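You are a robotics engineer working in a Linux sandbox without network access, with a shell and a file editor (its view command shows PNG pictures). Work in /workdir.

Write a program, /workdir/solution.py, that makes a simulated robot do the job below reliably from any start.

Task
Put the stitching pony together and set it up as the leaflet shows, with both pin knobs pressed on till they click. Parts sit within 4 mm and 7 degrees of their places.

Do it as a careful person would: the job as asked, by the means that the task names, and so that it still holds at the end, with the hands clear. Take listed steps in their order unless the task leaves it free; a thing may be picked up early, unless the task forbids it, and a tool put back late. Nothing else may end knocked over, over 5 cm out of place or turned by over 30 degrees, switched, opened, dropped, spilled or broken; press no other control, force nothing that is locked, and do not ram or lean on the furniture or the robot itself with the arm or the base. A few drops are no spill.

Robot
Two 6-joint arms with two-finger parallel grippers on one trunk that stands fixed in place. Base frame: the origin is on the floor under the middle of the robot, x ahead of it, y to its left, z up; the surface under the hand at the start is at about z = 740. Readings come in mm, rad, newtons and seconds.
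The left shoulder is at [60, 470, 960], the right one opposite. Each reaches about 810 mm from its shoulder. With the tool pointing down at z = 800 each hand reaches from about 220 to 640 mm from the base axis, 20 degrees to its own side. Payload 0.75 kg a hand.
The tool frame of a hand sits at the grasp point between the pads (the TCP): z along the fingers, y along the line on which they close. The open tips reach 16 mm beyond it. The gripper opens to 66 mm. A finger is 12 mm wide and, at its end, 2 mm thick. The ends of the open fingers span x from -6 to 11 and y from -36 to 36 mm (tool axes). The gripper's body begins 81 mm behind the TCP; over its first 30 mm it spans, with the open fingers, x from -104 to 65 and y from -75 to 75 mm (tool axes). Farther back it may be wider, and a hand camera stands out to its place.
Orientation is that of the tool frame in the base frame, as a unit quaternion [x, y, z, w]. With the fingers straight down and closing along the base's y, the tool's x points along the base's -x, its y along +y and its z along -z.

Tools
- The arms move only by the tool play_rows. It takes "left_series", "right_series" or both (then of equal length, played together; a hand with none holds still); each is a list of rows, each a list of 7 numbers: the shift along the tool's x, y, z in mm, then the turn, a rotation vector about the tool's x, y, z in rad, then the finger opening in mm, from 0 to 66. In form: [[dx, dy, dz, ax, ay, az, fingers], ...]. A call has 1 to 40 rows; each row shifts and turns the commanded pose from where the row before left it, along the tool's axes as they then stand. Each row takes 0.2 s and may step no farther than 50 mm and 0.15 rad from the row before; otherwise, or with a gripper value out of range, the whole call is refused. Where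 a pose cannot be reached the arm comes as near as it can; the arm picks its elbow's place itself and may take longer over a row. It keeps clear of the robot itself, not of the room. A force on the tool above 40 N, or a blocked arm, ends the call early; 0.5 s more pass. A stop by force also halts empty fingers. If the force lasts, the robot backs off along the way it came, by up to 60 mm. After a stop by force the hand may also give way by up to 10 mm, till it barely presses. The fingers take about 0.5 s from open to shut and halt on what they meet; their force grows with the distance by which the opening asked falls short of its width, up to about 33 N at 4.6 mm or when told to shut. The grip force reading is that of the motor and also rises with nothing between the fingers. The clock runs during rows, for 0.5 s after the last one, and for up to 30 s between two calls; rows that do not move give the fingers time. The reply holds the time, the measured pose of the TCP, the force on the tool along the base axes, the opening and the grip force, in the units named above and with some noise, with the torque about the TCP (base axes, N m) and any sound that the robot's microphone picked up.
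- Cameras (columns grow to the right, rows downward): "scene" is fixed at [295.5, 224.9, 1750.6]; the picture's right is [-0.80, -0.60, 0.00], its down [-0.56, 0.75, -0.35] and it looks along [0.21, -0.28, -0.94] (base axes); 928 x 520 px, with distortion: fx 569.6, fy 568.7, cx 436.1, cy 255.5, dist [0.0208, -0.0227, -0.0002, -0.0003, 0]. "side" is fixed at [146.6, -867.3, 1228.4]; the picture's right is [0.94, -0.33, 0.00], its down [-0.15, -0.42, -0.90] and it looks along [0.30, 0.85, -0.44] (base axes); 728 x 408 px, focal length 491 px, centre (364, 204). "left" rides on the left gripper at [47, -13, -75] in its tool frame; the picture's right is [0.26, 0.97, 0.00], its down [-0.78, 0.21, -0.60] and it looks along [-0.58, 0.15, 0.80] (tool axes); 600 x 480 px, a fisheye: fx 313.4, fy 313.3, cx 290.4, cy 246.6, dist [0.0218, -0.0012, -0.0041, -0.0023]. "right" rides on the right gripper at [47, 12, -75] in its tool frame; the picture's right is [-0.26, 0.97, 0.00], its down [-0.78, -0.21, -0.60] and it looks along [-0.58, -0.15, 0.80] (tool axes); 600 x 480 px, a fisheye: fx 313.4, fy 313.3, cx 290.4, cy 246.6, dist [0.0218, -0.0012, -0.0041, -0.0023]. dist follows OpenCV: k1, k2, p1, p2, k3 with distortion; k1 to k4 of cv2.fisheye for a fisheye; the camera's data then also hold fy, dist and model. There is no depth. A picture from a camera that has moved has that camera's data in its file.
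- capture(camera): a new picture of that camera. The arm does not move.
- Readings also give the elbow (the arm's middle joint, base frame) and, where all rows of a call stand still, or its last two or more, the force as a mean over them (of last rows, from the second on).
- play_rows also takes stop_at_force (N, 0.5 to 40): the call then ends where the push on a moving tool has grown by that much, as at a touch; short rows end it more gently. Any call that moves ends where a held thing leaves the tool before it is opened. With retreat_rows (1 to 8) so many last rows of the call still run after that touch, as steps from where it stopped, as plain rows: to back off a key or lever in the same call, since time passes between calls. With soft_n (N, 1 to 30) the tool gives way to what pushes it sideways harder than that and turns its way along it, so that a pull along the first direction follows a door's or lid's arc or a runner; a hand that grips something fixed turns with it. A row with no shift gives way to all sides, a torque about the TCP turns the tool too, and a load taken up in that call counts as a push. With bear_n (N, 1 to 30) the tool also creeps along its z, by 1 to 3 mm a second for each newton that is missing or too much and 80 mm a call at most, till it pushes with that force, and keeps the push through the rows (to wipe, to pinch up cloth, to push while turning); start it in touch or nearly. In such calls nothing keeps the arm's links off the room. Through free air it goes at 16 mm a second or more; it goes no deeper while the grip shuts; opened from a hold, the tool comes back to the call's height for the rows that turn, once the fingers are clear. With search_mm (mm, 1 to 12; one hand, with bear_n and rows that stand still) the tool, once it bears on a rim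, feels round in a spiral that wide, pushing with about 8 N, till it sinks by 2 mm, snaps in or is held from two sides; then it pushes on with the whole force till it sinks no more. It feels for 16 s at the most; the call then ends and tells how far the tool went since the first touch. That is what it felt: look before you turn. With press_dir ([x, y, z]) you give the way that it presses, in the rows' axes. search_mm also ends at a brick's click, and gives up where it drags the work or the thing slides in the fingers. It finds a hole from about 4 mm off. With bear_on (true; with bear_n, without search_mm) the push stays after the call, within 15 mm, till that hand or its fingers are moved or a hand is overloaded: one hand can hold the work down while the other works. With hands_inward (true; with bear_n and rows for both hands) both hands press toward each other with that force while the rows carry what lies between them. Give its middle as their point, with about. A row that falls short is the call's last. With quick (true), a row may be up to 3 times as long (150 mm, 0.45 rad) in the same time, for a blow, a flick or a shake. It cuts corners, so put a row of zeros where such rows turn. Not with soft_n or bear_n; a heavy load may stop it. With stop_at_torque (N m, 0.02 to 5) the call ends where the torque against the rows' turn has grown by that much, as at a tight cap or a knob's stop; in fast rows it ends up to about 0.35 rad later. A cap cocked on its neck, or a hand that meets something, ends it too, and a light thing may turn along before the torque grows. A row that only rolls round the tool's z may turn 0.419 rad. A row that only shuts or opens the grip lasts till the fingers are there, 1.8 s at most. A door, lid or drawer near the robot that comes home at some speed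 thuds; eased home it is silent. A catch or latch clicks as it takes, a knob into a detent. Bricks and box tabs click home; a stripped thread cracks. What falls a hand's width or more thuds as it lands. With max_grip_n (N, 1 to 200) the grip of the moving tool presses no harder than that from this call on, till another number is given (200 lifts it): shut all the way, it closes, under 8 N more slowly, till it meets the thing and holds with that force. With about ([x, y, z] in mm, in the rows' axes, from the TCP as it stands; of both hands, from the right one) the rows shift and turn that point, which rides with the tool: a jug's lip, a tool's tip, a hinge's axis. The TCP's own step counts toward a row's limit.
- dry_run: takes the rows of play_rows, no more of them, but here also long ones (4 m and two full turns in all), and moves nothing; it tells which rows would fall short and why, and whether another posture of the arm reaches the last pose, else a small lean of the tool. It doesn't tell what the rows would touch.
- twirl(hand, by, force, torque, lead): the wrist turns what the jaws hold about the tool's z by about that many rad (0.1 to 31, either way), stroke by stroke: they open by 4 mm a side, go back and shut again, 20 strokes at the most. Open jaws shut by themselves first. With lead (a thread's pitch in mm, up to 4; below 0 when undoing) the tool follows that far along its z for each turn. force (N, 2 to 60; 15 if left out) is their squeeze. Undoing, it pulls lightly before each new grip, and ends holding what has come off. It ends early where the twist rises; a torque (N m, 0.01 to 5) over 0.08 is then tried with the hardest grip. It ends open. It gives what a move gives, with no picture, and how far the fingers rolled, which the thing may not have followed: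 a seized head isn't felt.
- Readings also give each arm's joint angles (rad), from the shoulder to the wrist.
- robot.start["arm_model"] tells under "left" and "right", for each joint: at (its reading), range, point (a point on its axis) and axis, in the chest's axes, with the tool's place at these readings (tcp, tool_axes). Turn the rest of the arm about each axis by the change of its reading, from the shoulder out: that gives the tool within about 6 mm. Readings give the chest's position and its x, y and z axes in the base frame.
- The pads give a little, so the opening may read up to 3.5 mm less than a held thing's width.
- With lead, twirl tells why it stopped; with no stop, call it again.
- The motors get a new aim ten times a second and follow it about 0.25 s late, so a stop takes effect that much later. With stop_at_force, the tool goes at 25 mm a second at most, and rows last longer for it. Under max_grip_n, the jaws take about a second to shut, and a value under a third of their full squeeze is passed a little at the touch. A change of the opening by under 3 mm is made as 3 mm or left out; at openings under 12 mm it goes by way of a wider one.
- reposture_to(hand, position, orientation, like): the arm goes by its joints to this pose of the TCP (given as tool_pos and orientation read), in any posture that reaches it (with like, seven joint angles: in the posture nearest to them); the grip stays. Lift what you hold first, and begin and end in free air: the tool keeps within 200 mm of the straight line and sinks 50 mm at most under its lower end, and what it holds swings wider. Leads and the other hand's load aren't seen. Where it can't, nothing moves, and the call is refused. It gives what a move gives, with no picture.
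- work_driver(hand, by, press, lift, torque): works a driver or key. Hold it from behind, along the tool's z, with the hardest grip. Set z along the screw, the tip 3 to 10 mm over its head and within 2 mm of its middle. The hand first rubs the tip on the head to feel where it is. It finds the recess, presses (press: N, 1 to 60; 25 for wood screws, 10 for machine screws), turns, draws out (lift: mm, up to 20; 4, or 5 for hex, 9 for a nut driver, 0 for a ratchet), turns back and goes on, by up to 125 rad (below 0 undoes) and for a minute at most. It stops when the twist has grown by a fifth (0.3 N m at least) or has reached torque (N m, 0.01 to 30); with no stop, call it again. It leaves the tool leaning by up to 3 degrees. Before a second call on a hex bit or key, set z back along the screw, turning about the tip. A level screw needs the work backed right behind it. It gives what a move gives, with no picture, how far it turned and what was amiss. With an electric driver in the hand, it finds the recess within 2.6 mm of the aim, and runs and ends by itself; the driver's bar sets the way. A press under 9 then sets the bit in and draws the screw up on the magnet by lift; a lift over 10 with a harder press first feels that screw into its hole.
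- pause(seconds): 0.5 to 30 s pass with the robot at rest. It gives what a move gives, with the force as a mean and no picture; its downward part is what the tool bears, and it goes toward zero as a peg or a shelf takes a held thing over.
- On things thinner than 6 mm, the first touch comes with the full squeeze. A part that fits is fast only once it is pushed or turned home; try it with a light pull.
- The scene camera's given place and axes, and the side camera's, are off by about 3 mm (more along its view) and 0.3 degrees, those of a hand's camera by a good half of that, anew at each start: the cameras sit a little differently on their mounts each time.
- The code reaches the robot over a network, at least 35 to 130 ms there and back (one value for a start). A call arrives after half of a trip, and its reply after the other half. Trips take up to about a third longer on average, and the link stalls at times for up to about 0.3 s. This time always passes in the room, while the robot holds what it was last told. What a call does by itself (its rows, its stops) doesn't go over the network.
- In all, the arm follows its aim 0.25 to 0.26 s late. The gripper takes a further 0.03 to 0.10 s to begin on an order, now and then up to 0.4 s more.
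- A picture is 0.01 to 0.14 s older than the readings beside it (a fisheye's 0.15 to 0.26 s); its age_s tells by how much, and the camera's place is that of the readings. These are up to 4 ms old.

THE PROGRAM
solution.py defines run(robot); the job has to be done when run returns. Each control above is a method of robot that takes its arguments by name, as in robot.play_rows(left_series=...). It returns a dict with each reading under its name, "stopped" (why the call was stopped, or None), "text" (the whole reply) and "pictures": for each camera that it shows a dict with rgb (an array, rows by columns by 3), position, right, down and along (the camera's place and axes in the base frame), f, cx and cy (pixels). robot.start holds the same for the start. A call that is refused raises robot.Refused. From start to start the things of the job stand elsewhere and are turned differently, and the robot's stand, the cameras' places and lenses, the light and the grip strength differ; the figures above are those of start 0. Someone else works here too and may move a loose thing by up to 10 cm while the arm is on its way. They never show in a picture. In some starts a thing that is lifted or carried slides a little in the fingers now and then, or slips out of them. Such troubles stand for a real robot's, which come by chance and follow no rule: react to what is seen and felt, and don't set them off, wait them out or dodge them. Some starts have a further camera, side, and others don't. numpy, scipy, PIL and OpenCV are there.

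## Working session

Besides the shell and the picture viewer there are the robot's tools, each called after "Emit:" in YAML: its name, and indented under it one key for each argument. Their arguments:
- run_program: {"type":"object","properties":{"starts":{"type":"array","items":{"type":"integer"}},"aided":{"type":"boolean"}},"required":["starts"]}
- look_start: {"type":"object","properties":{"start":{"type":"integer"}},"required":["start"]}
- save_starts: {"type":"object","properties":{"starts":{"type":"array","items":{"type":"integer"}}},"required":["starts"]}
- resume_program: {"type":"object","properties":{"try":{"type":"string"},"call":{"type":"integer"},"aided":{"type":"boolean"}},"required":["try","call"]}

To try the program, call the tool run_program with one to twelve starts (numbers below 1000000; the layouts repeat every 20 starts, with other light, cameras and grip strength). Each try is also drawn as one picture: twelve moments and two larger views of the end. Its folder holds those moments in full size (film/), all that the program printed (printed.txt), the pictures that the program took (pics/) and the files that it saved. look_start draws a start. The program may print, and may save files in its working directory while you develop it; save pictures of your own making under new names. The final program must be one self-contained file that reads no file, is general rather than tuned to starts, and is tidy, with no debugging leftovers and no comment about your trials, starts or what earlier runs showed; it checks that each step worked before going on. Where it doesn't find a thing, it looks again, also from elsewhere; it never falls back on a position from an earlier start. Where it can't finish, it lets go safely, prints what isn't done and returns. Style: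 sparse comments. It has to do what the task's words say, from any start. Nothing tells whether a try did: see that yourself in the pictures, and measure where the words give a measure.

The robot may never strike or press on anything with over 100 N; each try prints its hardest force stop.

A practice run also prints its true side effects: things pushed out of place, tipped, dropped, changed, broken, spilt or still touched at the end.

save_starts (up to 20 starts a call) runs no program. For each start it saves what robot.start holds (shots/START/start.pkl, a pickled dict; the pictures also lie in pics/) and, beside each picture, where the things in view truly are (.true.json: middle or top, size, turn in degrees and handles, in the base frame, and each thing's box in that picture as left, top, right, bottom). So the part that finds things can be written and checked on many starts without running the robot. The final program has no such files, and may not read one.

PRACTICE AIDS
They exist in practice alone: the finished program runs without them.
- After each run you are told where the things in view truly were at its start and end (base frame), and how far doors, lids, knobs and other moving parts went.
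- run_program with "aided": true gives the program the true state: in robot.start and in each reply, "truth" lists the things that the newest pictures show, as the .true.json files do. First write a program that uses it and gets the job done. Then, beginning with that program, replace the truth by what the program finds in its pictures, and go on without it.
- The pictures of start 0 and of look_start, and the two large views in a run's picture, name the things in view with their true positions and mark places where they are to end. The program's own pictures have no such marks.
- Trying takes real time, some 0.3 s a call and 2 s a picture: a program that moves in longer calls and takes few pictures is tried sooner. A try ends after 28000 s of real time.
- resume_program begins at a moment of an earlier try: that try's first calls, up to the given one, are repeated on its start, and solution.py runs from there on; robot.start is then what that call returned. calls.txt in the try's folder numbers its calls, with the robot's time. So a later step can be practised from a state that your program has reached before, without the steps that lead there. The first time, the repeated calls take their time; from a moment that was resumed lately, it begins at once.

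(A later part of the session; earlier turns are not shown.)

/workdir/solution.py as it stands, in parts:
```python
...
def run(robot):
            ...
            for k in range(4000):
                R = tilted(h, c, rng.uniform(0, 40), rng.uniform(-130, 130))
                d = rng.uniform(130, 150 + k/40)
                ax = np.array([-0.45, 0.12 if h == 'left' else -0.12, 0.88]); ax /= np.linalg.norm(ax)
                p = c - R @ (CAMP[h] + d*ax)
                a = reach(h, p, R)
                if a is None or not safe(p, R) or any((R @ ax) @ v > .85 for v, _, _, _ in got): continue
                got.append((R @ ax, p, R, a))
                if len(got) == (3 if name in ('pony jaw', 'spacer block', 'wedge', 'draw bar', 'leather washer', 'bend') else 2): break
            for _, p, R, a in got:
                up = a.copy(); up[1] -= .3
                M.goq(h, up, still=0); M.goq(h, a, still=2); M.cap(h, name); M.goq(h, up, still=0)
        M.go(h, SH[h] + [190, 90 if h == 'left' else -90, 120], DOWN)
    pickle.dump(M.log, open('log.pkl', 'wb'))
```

View /workdir/v/a.png

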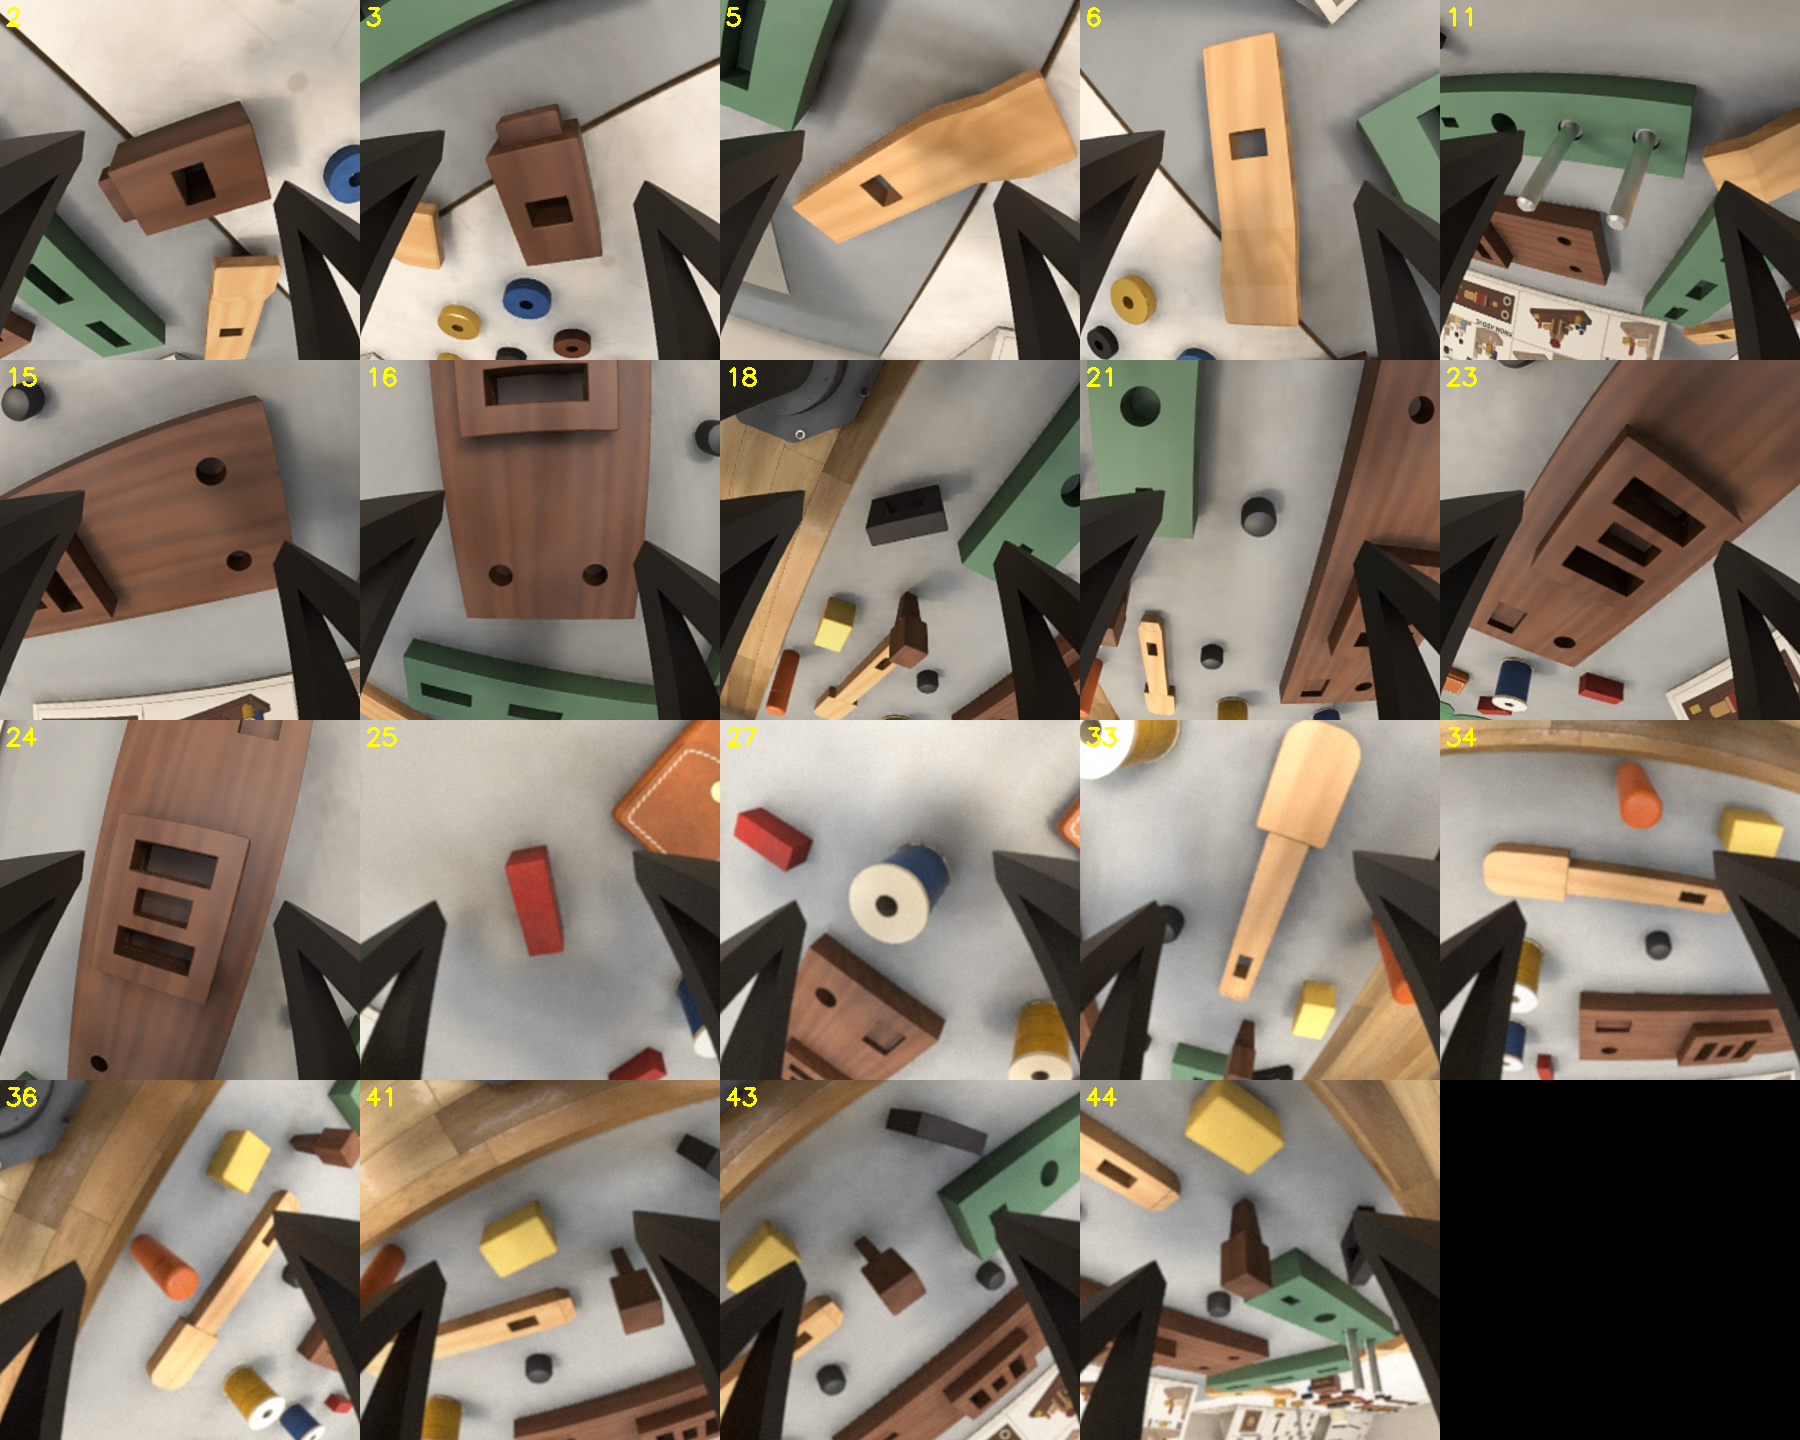

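```bash
cd /workdir
mkdir -p src; cat > src/a_geom.py <<'E'
"""Assembles the stitching pony: model-based tracking of all parts, regrasp planning, compliant insertion."""
import itertools

import cv2
import numpy as np
from scipy.spatial import ConvexHull
from scipy.spatial.transform import Rotation

DEG = np.pi / 180
HANDS = ('left', 'right')
TABLE = 740.0
EX, EY, EZ = np.eye(3)


# ---------------------------------------------------------------- poses

def norm(v, axis=-1):
    return np.linalg.norm(v, axis=axis)


def unit(v):
    v = np.asarray(v, float)
    return v / (np.linalg.norm(v, axis=-1, keepdims=True) + 1e-12)


def skew(v):
    return np.array([[0, -v[2], v[1]], [v[2], 0, -v[0]], [-v[1], v[0], 0]], float)


def rot(v):
    return cv2.Rodrigues(np.asarray(v, float))[0]


def rotvec(R):
    return Rotation.from_matrix(R[:3, :3]).as_rotvec()


def angle(R):
    return np.arccos(np.clip((np.trace(R[:3, :3]) - 1) / 2, -1, 1))


def rx(a):
    return rot(EX * a)


def ry(a):
    c, s = np.cos(a), np.sin(a)
    return np.array([[c, 0, s], [0, 1, 0], [-s, 0, c]])


def rz(a):
    c, s = np.cos(a), np.sin(a)
    return np.array([[c, -s, 0], [s, c, 0], [0, 0, 1]])


def turn_onto(a, b):
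    """The smallest rotation that takes direction a to direction b."""
    a, b = unit(a), unit(b)
    c = np.cross(a, b)
    if norm(c) < 1e-9:
        return np.eye(3) if a @ b > 0 else rot(unit(np.cross(a, [.3, .5, .8])) * np.pi)
    return rot(unit(c) * np.arctan2(norm(c), a @ b))


def pose(p=(0, 0, 0), R=None):
    T = np.eye(4)
    T[:3, 3] = p
    if R is not None:
        T[:3, :3] = R
    return T


def inv(T):
    return pose(-T[:3, :3].T @ T[:3, 3], T[:3, :3].T)


def apply(T, P):
    return np.asarray(P, float) @ T[:3, :3].T + T[:3, 3]


def shifted(T, d):
    return pose(T[:3, 3] + d, T[:3, :3])


def nudge(T, d):
    """T moved by the shift d[:3] and the turn d[3:], both in its own axes."""
    return T @ pose(d[:3], rot(d[3:]))


def between(A, B):
    D = inv(A) @ B
    return np.r_[D[:3, 3], rotvec(D)]


def blend(A, B, t):
    return nudge(A, between(A, B) * t)


def adjoint(T):
    """Takes a small motion of frame T, in its own axes, to the same motion of the parent frame."""
    A = np.zeros((6, 6))
    A[:3, :3] = A[3:, 3:] = T[:3, :3]
    A[:3, 3:] = skew(T[:3, 3]) @ T[:3, :3]
    return A


# ---------------------------------------------------------------- solids

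class Piece:
    """A convex solid; without a material it is cut out of the others."""

    def __init__(self, verts, mat=None):
        self.verts, self.mat = np.array(verts, float), mat
        planes = []
        for e in ConvexHull(self.verts).equations:
            if not any(np.abs(e - q).max() < 1e-5 for q in planes):
                planes.append(e)
        self.planes = np.array(planes)
        on = np.abs(self.verts @ self.planes[:, :3].T + self.planes[:, 3]) < 1e-4
        shared = on.astype(int) @ on.T
        self.edges = [(i, j, *np.flatnonzero(on[i] & on[j])[:2]) for i, j in zip(*np.nonzero(np.triu(shared, 1) >= 2))]


def span(r):
    return (-r / 2, r / 2) if np.isscalar(r) else r


def box(x, y, z, mat=None):
    return Piece(list(itertools.product(span(x), span(y), span(z))), mat)


def stack(levels, mat=None, axis=2):
    """The hull of rectangles (height, extent, extent) set along an axis."""
    verts = [(a, b, h) for h, u, v in levels for a in span(u) for b in span(v)]
    return Piece(np.roll(verts, axis - 2, axis=1), mat)


def lathe(profile, mat=None, at=(0, 0), sides=28):
    t = np.arange(sides) * 2 * np.pi / sides
    k = 2 / (1 + np.cos(np.pi / sides))
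    return Piece([(at[0] + k * r * np.cos(a), at[1] + k * r * np.sin(a), z) for z, r in profile for a in t], mat)


def cylinder(r, z0, z1, mat=None, at=(0, 0)):
    return lathe([(z0, r), (z1, r)], mat, at)


class Shape:
    """Convex pieces less cut-outs, with points sampled along the edges that result."""

    def __init__(self, *pieces, step=1.5):
        self.pieces = pieces
        self.planes = np.vstack([p.planes for p in pieces])
        self.first = np.cumsum([0] + [len(p.planes) for p in pieces[:-1]])
        self.solid = np.array([p.mat is not None for p in pieces])
        self.mats = np.array([-1 if p.mat is None else p.mat for p in pieces])
        self.verts = np.vstack([p.verts for p in pieces if p.mat is not None])
        self.lo, self.hi = self.verts.min(0), self.verts.max(0)
        self.middle = (self.lo + self.hi) / 2
        self.radius = norm(self.verts - self.middle).max()
        self.hull = self.verts[ConvexHull(self.verts).vertices]
        self._sample(step)

    def _sample(self, step):
        rows = []
        for k, p in enumerate(self.pieces):
            sign = 1 if self.solid[k] else -1
            for e, (i, j, f, g) in enumerate(p.edges):
                a, b = p.verts[i], p.verts[j]
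                n = max(1, int(norm(b - a) / step))
                for m in range(n):
                    t = (m + .5) / n
                    rows.append([*(a + t * (b - a)), *unit(b - a), *(sign * p.planes[f, :3]), *(sign * p.planes[g, :3]),
                                 norm(b - a) / n, k, e, t])
        rows = np.array(rows)
        P, tangent, n1, n2 = np.split(rows[:, :12], 4, axis=1)
        around = (np.arange(24) + .37) * np.pi / 12
        ring = n1[:, None] * np.cos(around)[:, None] + np.cross(tangent, n1)[:, None] * np.sin(around)[:, None]
        inside = self.distance((P[:, None] + .05 * ring).reshape(-1, 3)).reshape(len(P), 24) < 0
        count = inside.sum(1)
        smooth = (n1 * n2).sum(1) > np.cos(20 * DEG)
        keep = (count > 0) & (count < 24) & (smooth | (count != 12))
        keep[keep] = np.isin(np.arange(keep.sum()), np.unique(P[keep].round(2), axis=0, return_index=True)[1])
        self.points, self.tangent, self.n1, self.n2 = P[keep], tangent[keep], n1[keep], n2[keep]
        self.origin, self.gap = rows[keep, 13:], rows[keep, 12]
        self.smooth = (smooth & (np.abs(count - 12) <= 2))[keep]
        self.outward = -unit((ring * inside[:, :, None]).sum(1))[keep]
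        self.crease = np.abs(count[keep] - 12) * 15
        self.hollow = count[keep] > 13
        self.rank = (np.arange(keep.sum()) * .6180339887) % 1
        skin = self.points[~self.hollow]
        self.skin = np.vstack([self.hull, skin[np.unique((skin / 3.5).round(), axis=0, return_index=True)[1]]])

    def distance(self, P):
        """Signed distance of points from the solid; a lower bound near its edges."""
        d = np.maximum.reduceat(P @ self.planes[:, :3].T + self.planes[:, 3], self.first, axis=1)
        out = d[:, self.solid].min(1)
        return out if self.solid.all() else np.maximum(out, -d[:, ~self.solid].min(1) + 1e-3)

    def cast(self, origin, dirs):
        """Range and material of the first hit along each ray; inf and -1 for a miss."""
        slope = (dirs @ self.planes[:, :3].T).astype(np.float32)
        slope[np.abs(slope) < 1e-7] = 1e-7
        t = -(self.planes[:, :3] @ origin + self.planes[:, 3]).astype(np.float32) / slope
        enter = np.maximum(np.maximum.reduceat(np.where(slope < 0, t, -1e6), self.first, axis=1), 0)
        leave = np.minimum.reduceat(np.where(slope > 0, t, 1e6), self.first, axis=1)
        hit = enter < leave
        if self.solid.all():
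            depth = np.where(hit, enter, np.inf)
            k = depth.argmin(1)
            depth = depth.min(1)
            return depth, np.where(np.isfinite(depth), self.mats[k], -1)
        depth = np.where(hit, np.where(self.solid, enter, leave), np.inf)
        probe = depth[:, :, None] + .03
        within = (enter[:, None] < probe) & (probe < leave[:, None])
        depth[~within[:, :, self.solid].any(2) | within[:, :, ~self.solid].any(2)] = np.inf
        k, rays = depth.argmin(1), np.arange(len(dirs))
        mat = self.mats[(within[rays, k] & self.solid).argmax(1)]
        depth = depth[rays, k]
        return depth, np.where(np.isfinite(depth), mat, -1)


def cast(bodies, origin, dirs):
    """Range, body number and material that rays meet first among (shape, pose) pairs."""
    depth, who, mat = np.full(len(dirs), np.inf), np.full(len(dirs), -1), np.full(len(dirs), -1)
    for k, (shape, T) in enumerate(bodies):
        to = apply(T, shape.middle) - origin
        reach = to @ to - shape.radius ** 2
        rays = np.flatnonzero(dirs @ to > np.sqrt(reach)) if reach > 0 else np.arange(len(dirs))
        if len(rays):
            d, m = shape.cast(apply(inv(T), origin), dirs[rays] @ T[:3, :3])
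            nearer = d < depth[rays]
            rays = rays[nearer]
            depth[rays], who[rays], mat[rays] = d[nearer], k, m[nearer]
    return depth, who, mat


# ---------------------------------------------------------------- lenses

class Lens:
    def __init__(self, picture):
        self.f = np.array([picture['f'], picture.get('fy', picture['f'])], float)
        self.c = np.array([picture['cx'], picture['cy']], float)
        self.k = np.r_[np.array(picture.get('dist', ()), float), np.zeros(5)][:5]
        self.fisheye = picture.get('model') == 'fisheye'
        self.size = np.array(picture['rgb'].shape[1::-1])

    def project(self, P):
        k = self.k
        if self.fisheye:
            r = np.hypot(P[:, 0], P[:, 1]) + 1e-9
            a = np.minimum(np.arctan2(r, P[:, 2]), 1.45)
            s = a * a
            m = P[:, :2] * (a * (1 + s * (k[0] + s * (k[1] + s * (k[2] + s * k[3])))) / r)[:, None]
        else:
            m = P[:, :2] / np.maximum(P[:, 2:], 1.)
            x, y = m.T
            s = np.minimum(x * x + y * y, 1.5)
            m = m * (1 + s * (k[0] + s * (k[1] + s * k[4])))[:, None] + np.c_[
                2 * k[2] * x * y + k[3] * (s + 2 * x * x), k[2] * (s + 2 * y * y) + 2 * k[3] * x * y]
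        return m * self.f + self.c

    def rays(self, pixels):
        k, m = self.k, (np.asarray(pixels, float).reshape(-1, 2) - self.c) / self.f
        if self.fisheye:
            r = a = np.minimum(norm(m), 1.35) + 1e-9
            for _ in range(4):
                s = a * a
                a = r / (1 + s * (k[0] + s * (k[1] + s * (k[2] + s * k[3]))))
            return np.c_[unit(m) * np.sin(a)[:, None], np.cos(a)]
        P = np.c_[m, np.ones(len(m))]
        for _ in range(4):
            P[:, :2] += m - (self.project(P) - self.c) / self.f
        return unit(P)

    def sees(self, pixels, margin=3):
        ok = ((pixels >= margin) & (pixels < self.size - 1 - margin)).all(1)
        return ok & (norm((pixels - self.c) / self.f) < 1.0) if self.fisheye else ok


def camera_pose(picture):
    u, _, vt = np.linalg.svd(np.array([picture['right'], picture['down'], picture['along']], float).T)
    return pose(picture['position'], u @ vt)
E
python3 - <<'E'
import pickle,cv2,numpy as np
def g(S,i,x0,y0,w):
    L=pickle.load(open(f'runs/008_start{S}/log.pkl','rb'))
    im=L[i]['pic']['rgb'][y0:y0+w,x0:x0+w,::-1]
    im=(255*(im/255.)**.75).astype(np.uint8)
    return cv2.resize(im,(600,600),interpolation=cv2.INTER_CUBIC)
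L=[g(2,24,190,100,230),g(2,3,210,110,190),g(2,11,220,110,170),g(0,16,190,110,200),g(0,17,190,110,200),g(2,43,180,170,170)]
cv2.imwrite('v/a.png',np.vstack([np.hstack(L[:3]),np.hstack(L[3:])]))
E
```

```text
(no output)
```

View /workdir/v/a.png

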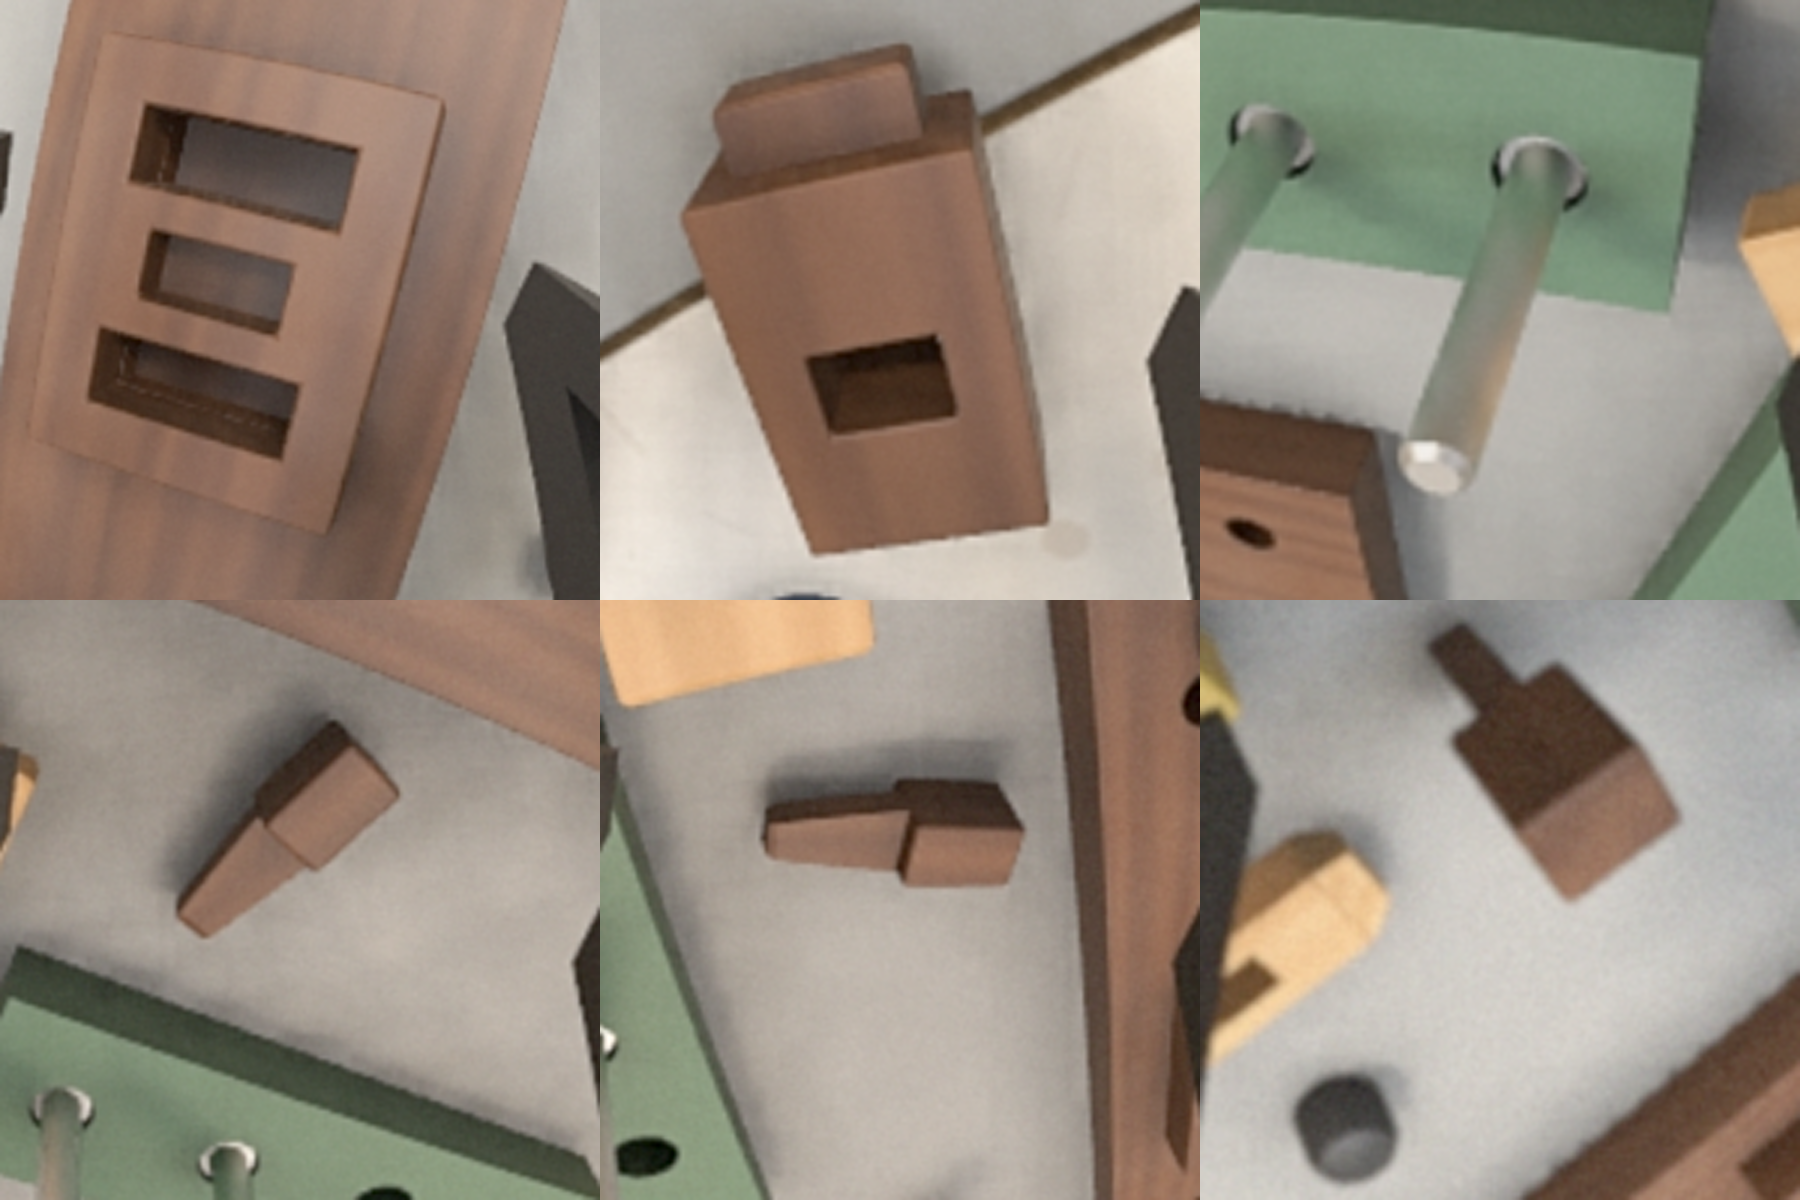

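```bash
cd /workdir; cat > dev/build.py <<'E'
import glob,sys
def source(): return '\n\n'.join(open(f).read().rstrip('\n')+'\n' for f in sorted(glob.glob('/workdir/src/[a-z]_*.py')))
if __name__=='__main__': open('/workdir/solution.py','w').write(source())
E
cat > dev/P.py <<'E'
import glob as _g
for _f in sorted(_g.glob('/workdir/src/[a-z]_*.py')): exec(compile(open(_f).read(), _f, 'exec'))
np.set_printoptions(suppress=True, precision=2, linewidth=200)
E
cat > dev/par.py <<'E'
from P import *
WALNUT, BEECH, RED, BLACK, STEEL, CREAM, BLUE, GOLD, ORANGE, YELLOW, GREEN, BENCH = range(12)
PAR = dict(
 base=dict(L=320, W=110, H=24, px=94, py=68, top=42, jx=24.5, jw=18, jl=47, jz=12, sw=16, sl=32, sz=24, hx=-130, hy=30, hr=8, hz=8, nx=133, ny=27, nr=10, nz=6, wx=125, wy=-25, wl=36, ww=24, wz=17),
 spacer=dict(X=31, Y=44, H=82, th=16, tx=14, ty=30, hz=50, hy=21, hh=15),
 jaw=dict(t=16, Y=44, z1=105, z1i=105, z2=140, z2i=140, H=168, xo=9, xi=20, hz=58, hy=21, hh=15),
 cover=dict(X=18, Y=51, H=23),
 bar=dict(L=175, hl=60, hw=34, H=14, sw=19, sh=13, s0=18, s1=38, sy=9, cl=8, cw=13, ch=8, r=10),
 washer=dict(X=12, Y=40, H=34, hy=21, hh=15, hz=17),
 wedge=dict(X=17, Y=20, H=56, bz=32, by=8, b0=-7.5, b1=8, t0=-1, t1=8),
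 pin=dict(R=7, fh=16, r=4.5, H=77, c=1.3),
 reel=dict(R=19, f=3, r=17.5, H=49, hr=5.5),
 knob=dict(R=10.5, H=18, cz=2.5, cr=2.5),
 needle=dict(R=9, H=62, c=1.5),
 wax=dict(X=34, Y=22, H=24),
 rack=dict(L=225, W=64, H=25, s=70, s0=0, sl=47, sw=18, s2=-75, tl=32, tw=16, z=7),
 tray=dict(L=185, W=50, H=23, p0=-68, p1=-22, pr=8, n=23, nr=10, w=70, wl=15, ww=10, z=7),
)
def pieces(k, d):
    d = type('D', (), d)
    def c(m, w): return (m - w/2, m + w/2)
    if k == 'base': return [box(d.L, d.W, (0, d.H), WALNUT), box(d.px, d.py, (d.H, d.top), WALNUT), box(c(d.jx, d.jw), d.jl, (d.jz, d.top)), box(c(-d.jx, d.jw), d.jl, (d.jz, d.top)), box(d.sw, d.sl, (d.sz, d.top)),
        cylinder(d.hr, d.hz, d.H, at=(d.hx, d.hy)), cylinder(d.hr, d.hz, d.H, at=(d.hx, -d.hy)), cylinder(d.nr, d.nz, d.H, at=(d.nx, d.ny)), box(c(d.wx, d.wl), c(d.wy, d.ww), (d.wz, d.H))]
    if k == 'spacer': return [box(d.X, d.Y, (d.th, d.H), WALNUT), box(d.tx, d.ty, (0, d.th), WALNUT), box(d.X, d.hy, c(d.hz, d.hh))]
    if k == 'jaw':
        def pr(pts): return Piece([(x, y, z) for x, z in pts for y in span(d.Y)], BEECH)
        return [pr([(-d.t/2, 0), (d.t/2, 0), (d.t/2, d.z1i), (-d.t/2, d.z1)]), pr([(d.t/2, d.z1i), (-d.t/2, d.z1), (d.xo, d.z2), (d.xi, d.z2i)]), pr([(d.xo, d.z2), (d.xi, d.z2i), (d.xo, d.H), (d.xi, d.H)]), box(d.t, d.hy, c(d.hz, d.hh))]
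    if k == 'cover': return [box(d.X, d.Y, (0, d.H), RED)]
    if k == 'bar':
        x0 = -d.L/2; x1 = d.L/2
        out = [(x1 - d.hl, d.hw/2)] + [(x1 - d.r + d.r*np.sin(a), d.hw/2 - d.r + d.r*np.cos(a)) for a in np.linspace(0, np.pi/2, 6)]
        return [Piece([(x, s*y, z) for x, y in out for s in (1, -1) for z in span(d.H)], BEECH), stack([(x0, d.cw, d.ch), (x0 + d.cl, d.sw, d.sh), (x1 - d.hl, d.sw, d.sh)], BEECH, 0), box((x0 + d.s0, x0 + d.s1), d.sy, d.sh)]
    if k == 'washer': return [box(d.X, d.Y, (0, d.H), BLACK), box(d.X, d.hy, c(d.hz, d.hh))]
    if k == 'wedge': return [box(d.X, d.Y, (d.bz, d.H), WALNUT), stack([(0, (d.t0, d.t1), d.by), (d.bz, (d.b0, d.b1), d.by)], WALNUT)]
    if k == 'pin': return [cylinder(d.R, 0, d.fh, STEEL), lathe([(d.fh, d.r), (d.H - d.c, d.r), (d.H, d.r - d.c)], STEEL)]
    if k in ('reel', 'blue', 'gold'): return [cylinder(d.R, 0, d.f, CREAM), cylinder(d.r, d.f, d.H - d.f, GOLD if k == 'gold' else BLUE), cylinder(d.R, d.H - d.f, d.H, CREAM), cylinder(d.hr, 0, d.H)]
    if k == 'knob': return [lathe([(0, d.R), (d.H - d.cz, d.R), (d.H, d.R - d.cr)], BLACK)]
    if k == 'needle': return [lathe([(0, d.R), (d.H - d.c, d.R), (d.H, d.R - d.c)], ORANGE)]
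    if k == 'wax': return [box(d.X, d.Y, (0, d.H), YELLOW)]
    if k == 'rack': return [box(d.L, d.W, (0, d.H), GREEN), box(c(d.s, d.sl), d.sw, (d.z, d.H)), box(c(d.s0, d.sl), d.sw, (d.z, d.H)), box(c(d.s2, d.tl), d.tw, (d.z, d.H))]
    if k == 'tray': return [box(d.L, d.W, (0, d.H), GREEN), cylinder(d.pr, d.z, d.H, at=(d.p0, 0)), cylinder(d.pr, d.z, d.H, at=(d.p1, 0)), cylinder(d.nr, d.z, d.H, at=(d.n, 0)), box(c(d.w, d.wl), d.ww, (d.z, d.H))]
def shapes(PAR=PAR):
    S = {k: Shape(*pieces(k, d)) for k, d in PAR.items()}
    S['blue'] = S['reel']; S['gold'] = Shape(*pieces('gold', PAR['reel']))
    return S
KIND = {'stitching pony base': 'base', 'spacer block': 'spacer', 'pony jaw': 'jaw', 'leather jaw cover': 'cover', 'draw bar': 'bar', 'leather washer': 'washer', 'wedge': 'wedge', 'reel pin': 'pin', 'thread reel': 'reel', 'needle case': 'needle', 'beeswax block': 'wax', 'pin knob': 'knob'}
import json, pickle
def truth(s): return json.load(open(f'/workdir/shots/{s % 20}/pics/000_scene.true.json'))['things']
def start(s): return pickle.load(open(f'/workdir/shots/{s}/start.pkl', 'rb'))
def upright(t, S):
    R = rz(t['yaw']*DEG); return pose(np.array(t['centre']) - R @ S[KIND[t['name']]].middle, R)
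def overlay(pic, C, bodies, scale=3, crop=None, img=None):
    lens = Lens(pic); im = cv2.resize((pic['rgb'] if img is None else img)[:, :, ::-1], None, fx=scale, fy=scale, interpolation=cv2.INTER_CUBIC)
    for sh, T in bodies:
        Pw = apply(T, sh.points); o = C[:3, 3]; d = unit(Pw - o)
        keep = ~sh.smooth | (((sh.n1 @ T[:3, :3].T)*d).sum(1)*((sh.n2 @ T[:3, :3].T)*d).sum(1) < 0)
        Pw = Pw[keep]; d = d[keep]
        vis = cast(bodies, o, d)[0] > norm(Pw - o) - 1.
        Pc = apply(inv(C), Pw[vis]); Pc = Pc[Pc[:, 2] > 5]
        for u, v in (lens.project(Pc) + .5)*scale - .5:
            cv2.circle(im, (int(u*16), int(v*16)), 12, (255, 255, 0), -1, cv2.LINE_AA, 4)
    if crop: im = im[crop[1]*scale:crop[3]*scale, crop[0]*scale:crop[2]*scale]
    return im
E
cd dev; python3 - <<'E'
from par import *
import time
t=time.time(); S=shapes(); print(time.time()-t,{k:(len(s.points),len(s.skin)) for k,s in S.items()})
d=start(17); pic=d['pictures']['scene']; C=camera_pose(pic)
B=[(S[KIND[t['name']]],upright(t,S)) for t in truth(17) if t['tilt']==0]
t=time.time(); im=overlay(pic,C,B,3,(190,170,680,480)); print(time.time()-t)
cv2.imwrite('../v/a.png',im)
E
```

```text
0.8042364120483398 {'base': (3600, 1074), 'spacer': (704, 240), 'jaw': (852, 345), 'cover': (244, 112), 'bar': (878, 364), 'washer': (352, 148), 'wedge': (296, 120), 'pin': (1540, 332), 'reel': (2184, 644), 'knob': (420, 208), 'needle': (1232, 532), 'wax': (208, 96), 'rack': (1444, 458), 'tray': (1796, 638), 'blue': (2184, 644), 'gold': (2184, 644)}
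0.03398537635803223
```

View /workdir/v/a.png

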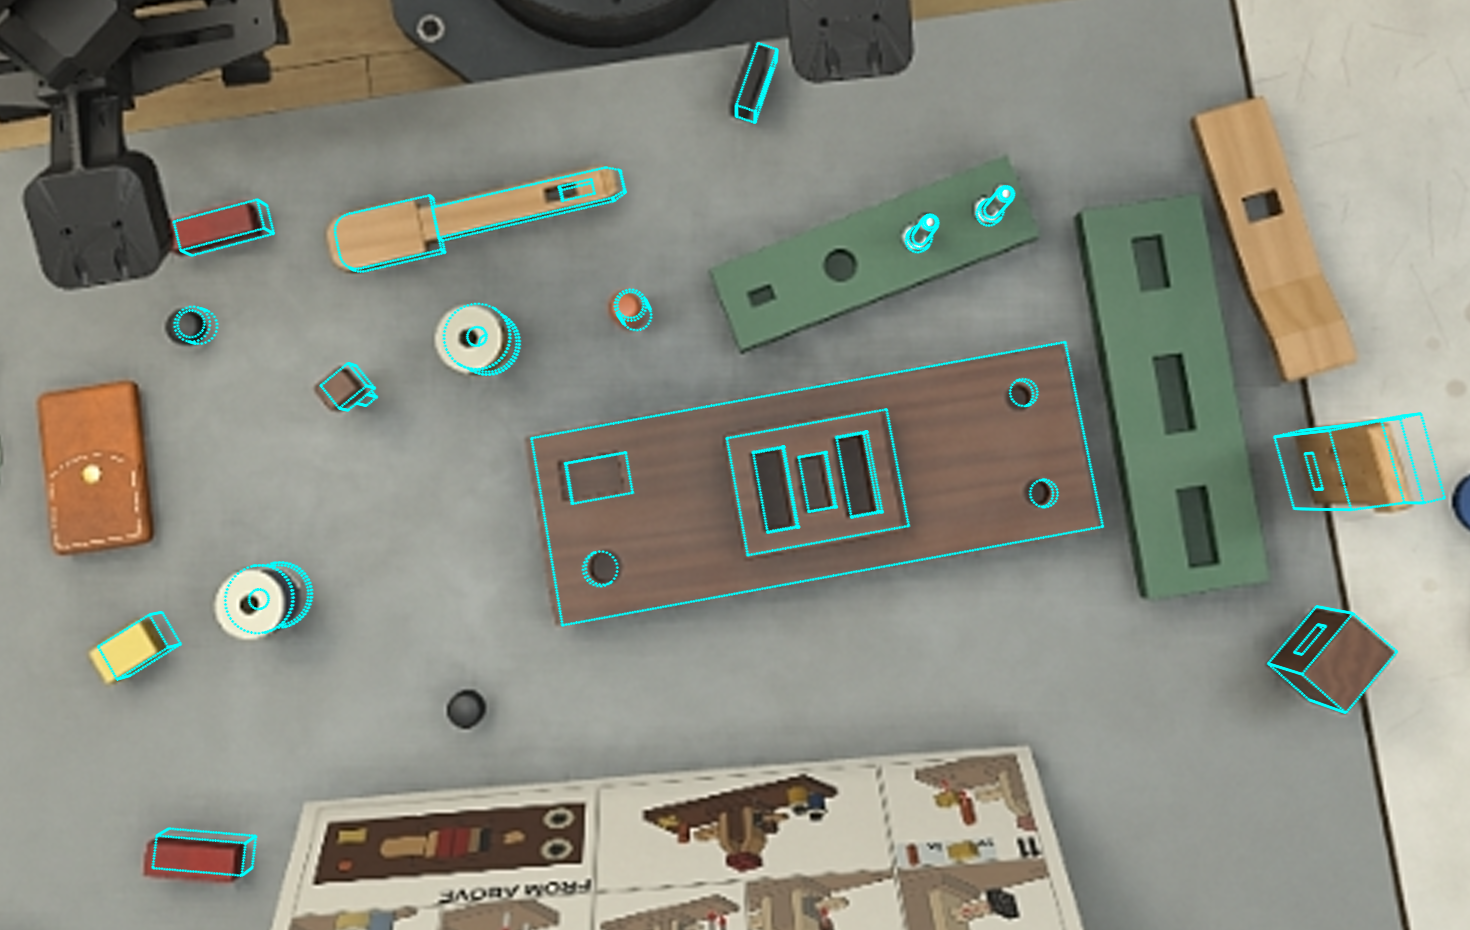

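```bash
cd /workdir/dev; python3 - <<'E'
from par import *
for s in (2,0,12):
    L=pickle.load(open(f'../runs/008_start{s}/log.pkl','rb'))
    out={}
    for l in L:
        pic=l['pic']; lens=Lens(pic); C=camera_pose(pic)
        g=np.stack(np.meshgrid(np.arange(260,700,12.),np.arange(-420,230,12.),[740.]),-1).reshape(-1,3)
        Pc=apply(inv(C),g); uv=lens.project(Pc); ok=lens.sees(uv)&(Pc[:,2]>0)
        c=pic['rgb'][uv[ok,1].astype(int),uv[ok,0].astype(int)].astype(float)
        sat=c.max(1)/(c.min(1)+1); c=c[(sat<1.35)&(c.min(1)>60)]
        if len(c)>100: out.setdefault(l['cam'],[]).append(np.median(c,0))
    for k,v in out.items():
        v=np.array(v); print(s,k,'G',v[:,1].astype(int),'R/G',np.percentile(v[:,0]/v[:,1],[5,50,95]),'B/G',np.percentile(v[:,2]/v[:,1],[5,50,95]))
E
```

```text
2 scene G [165] R/G [1.04 1.04 1.04] B/G [0.96 0.96 0.96]
2 side G [192] R/G [1.02 1.02 1.02] B/G [0.96 0.96 0.96]
2 left G [186 174 166 173 152 165 175 157 172 148 182 164 155 159 176 142 172 159] R/G [1.02 1.03 1.04] B/G [0.94 0.95 0.96]
2 right G [160 196 187 196 185 234 198 184 174 191 199 206 196 216 187 207 186 172 171 159 181 201 223] R/G [1.01 1.02 1.03] B/G [0.95 0.96 0.98]
0 scene G [117] R/G [1.11 1.11 1.11] B/G [0.91 0.91 0.91]
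0 side G [134] R/G [1.04 1.04 1.04] B/G [0.91 0.91 0.91]
0 left G [147 132 135 155 128 150 134 139 132 152 153 150 142 141 138 151 131 161 148 139 149] R/G [1.06 1.07 1.08] B/G [0.92 0.93 0.93]
0 right G [170 160 136 175 148 162 158 162 162 149 161 152 144 148 144 149 170 159 154 174 137 146 137 161 143] R/G [1.04 1.06 1.07] B/G [0.92 0.93 0.94]
12 scene G [118] R/G [1.08 1.08 1.08] B/G [0.91 0.91 0.91]
12 side G [147] R/G [1.07 1.07 1.07] B/G [0.92 0.92 0.92]
12 left G [140 144 142 126 124 136 150 148 133 125 130 146 128 133 148 141 157 123 161 131 138] R/G [0.98 1.04 1.05] B/G [0.9  0.95 0.97]
12 right G [156 140 148 143 148 151 147 147 141 161 140 143 176 137 179 157 170 145 130 138 125 132 148] R/G [1.04 1.06 1.06] B/G [0.93 0.93 0.94]
```

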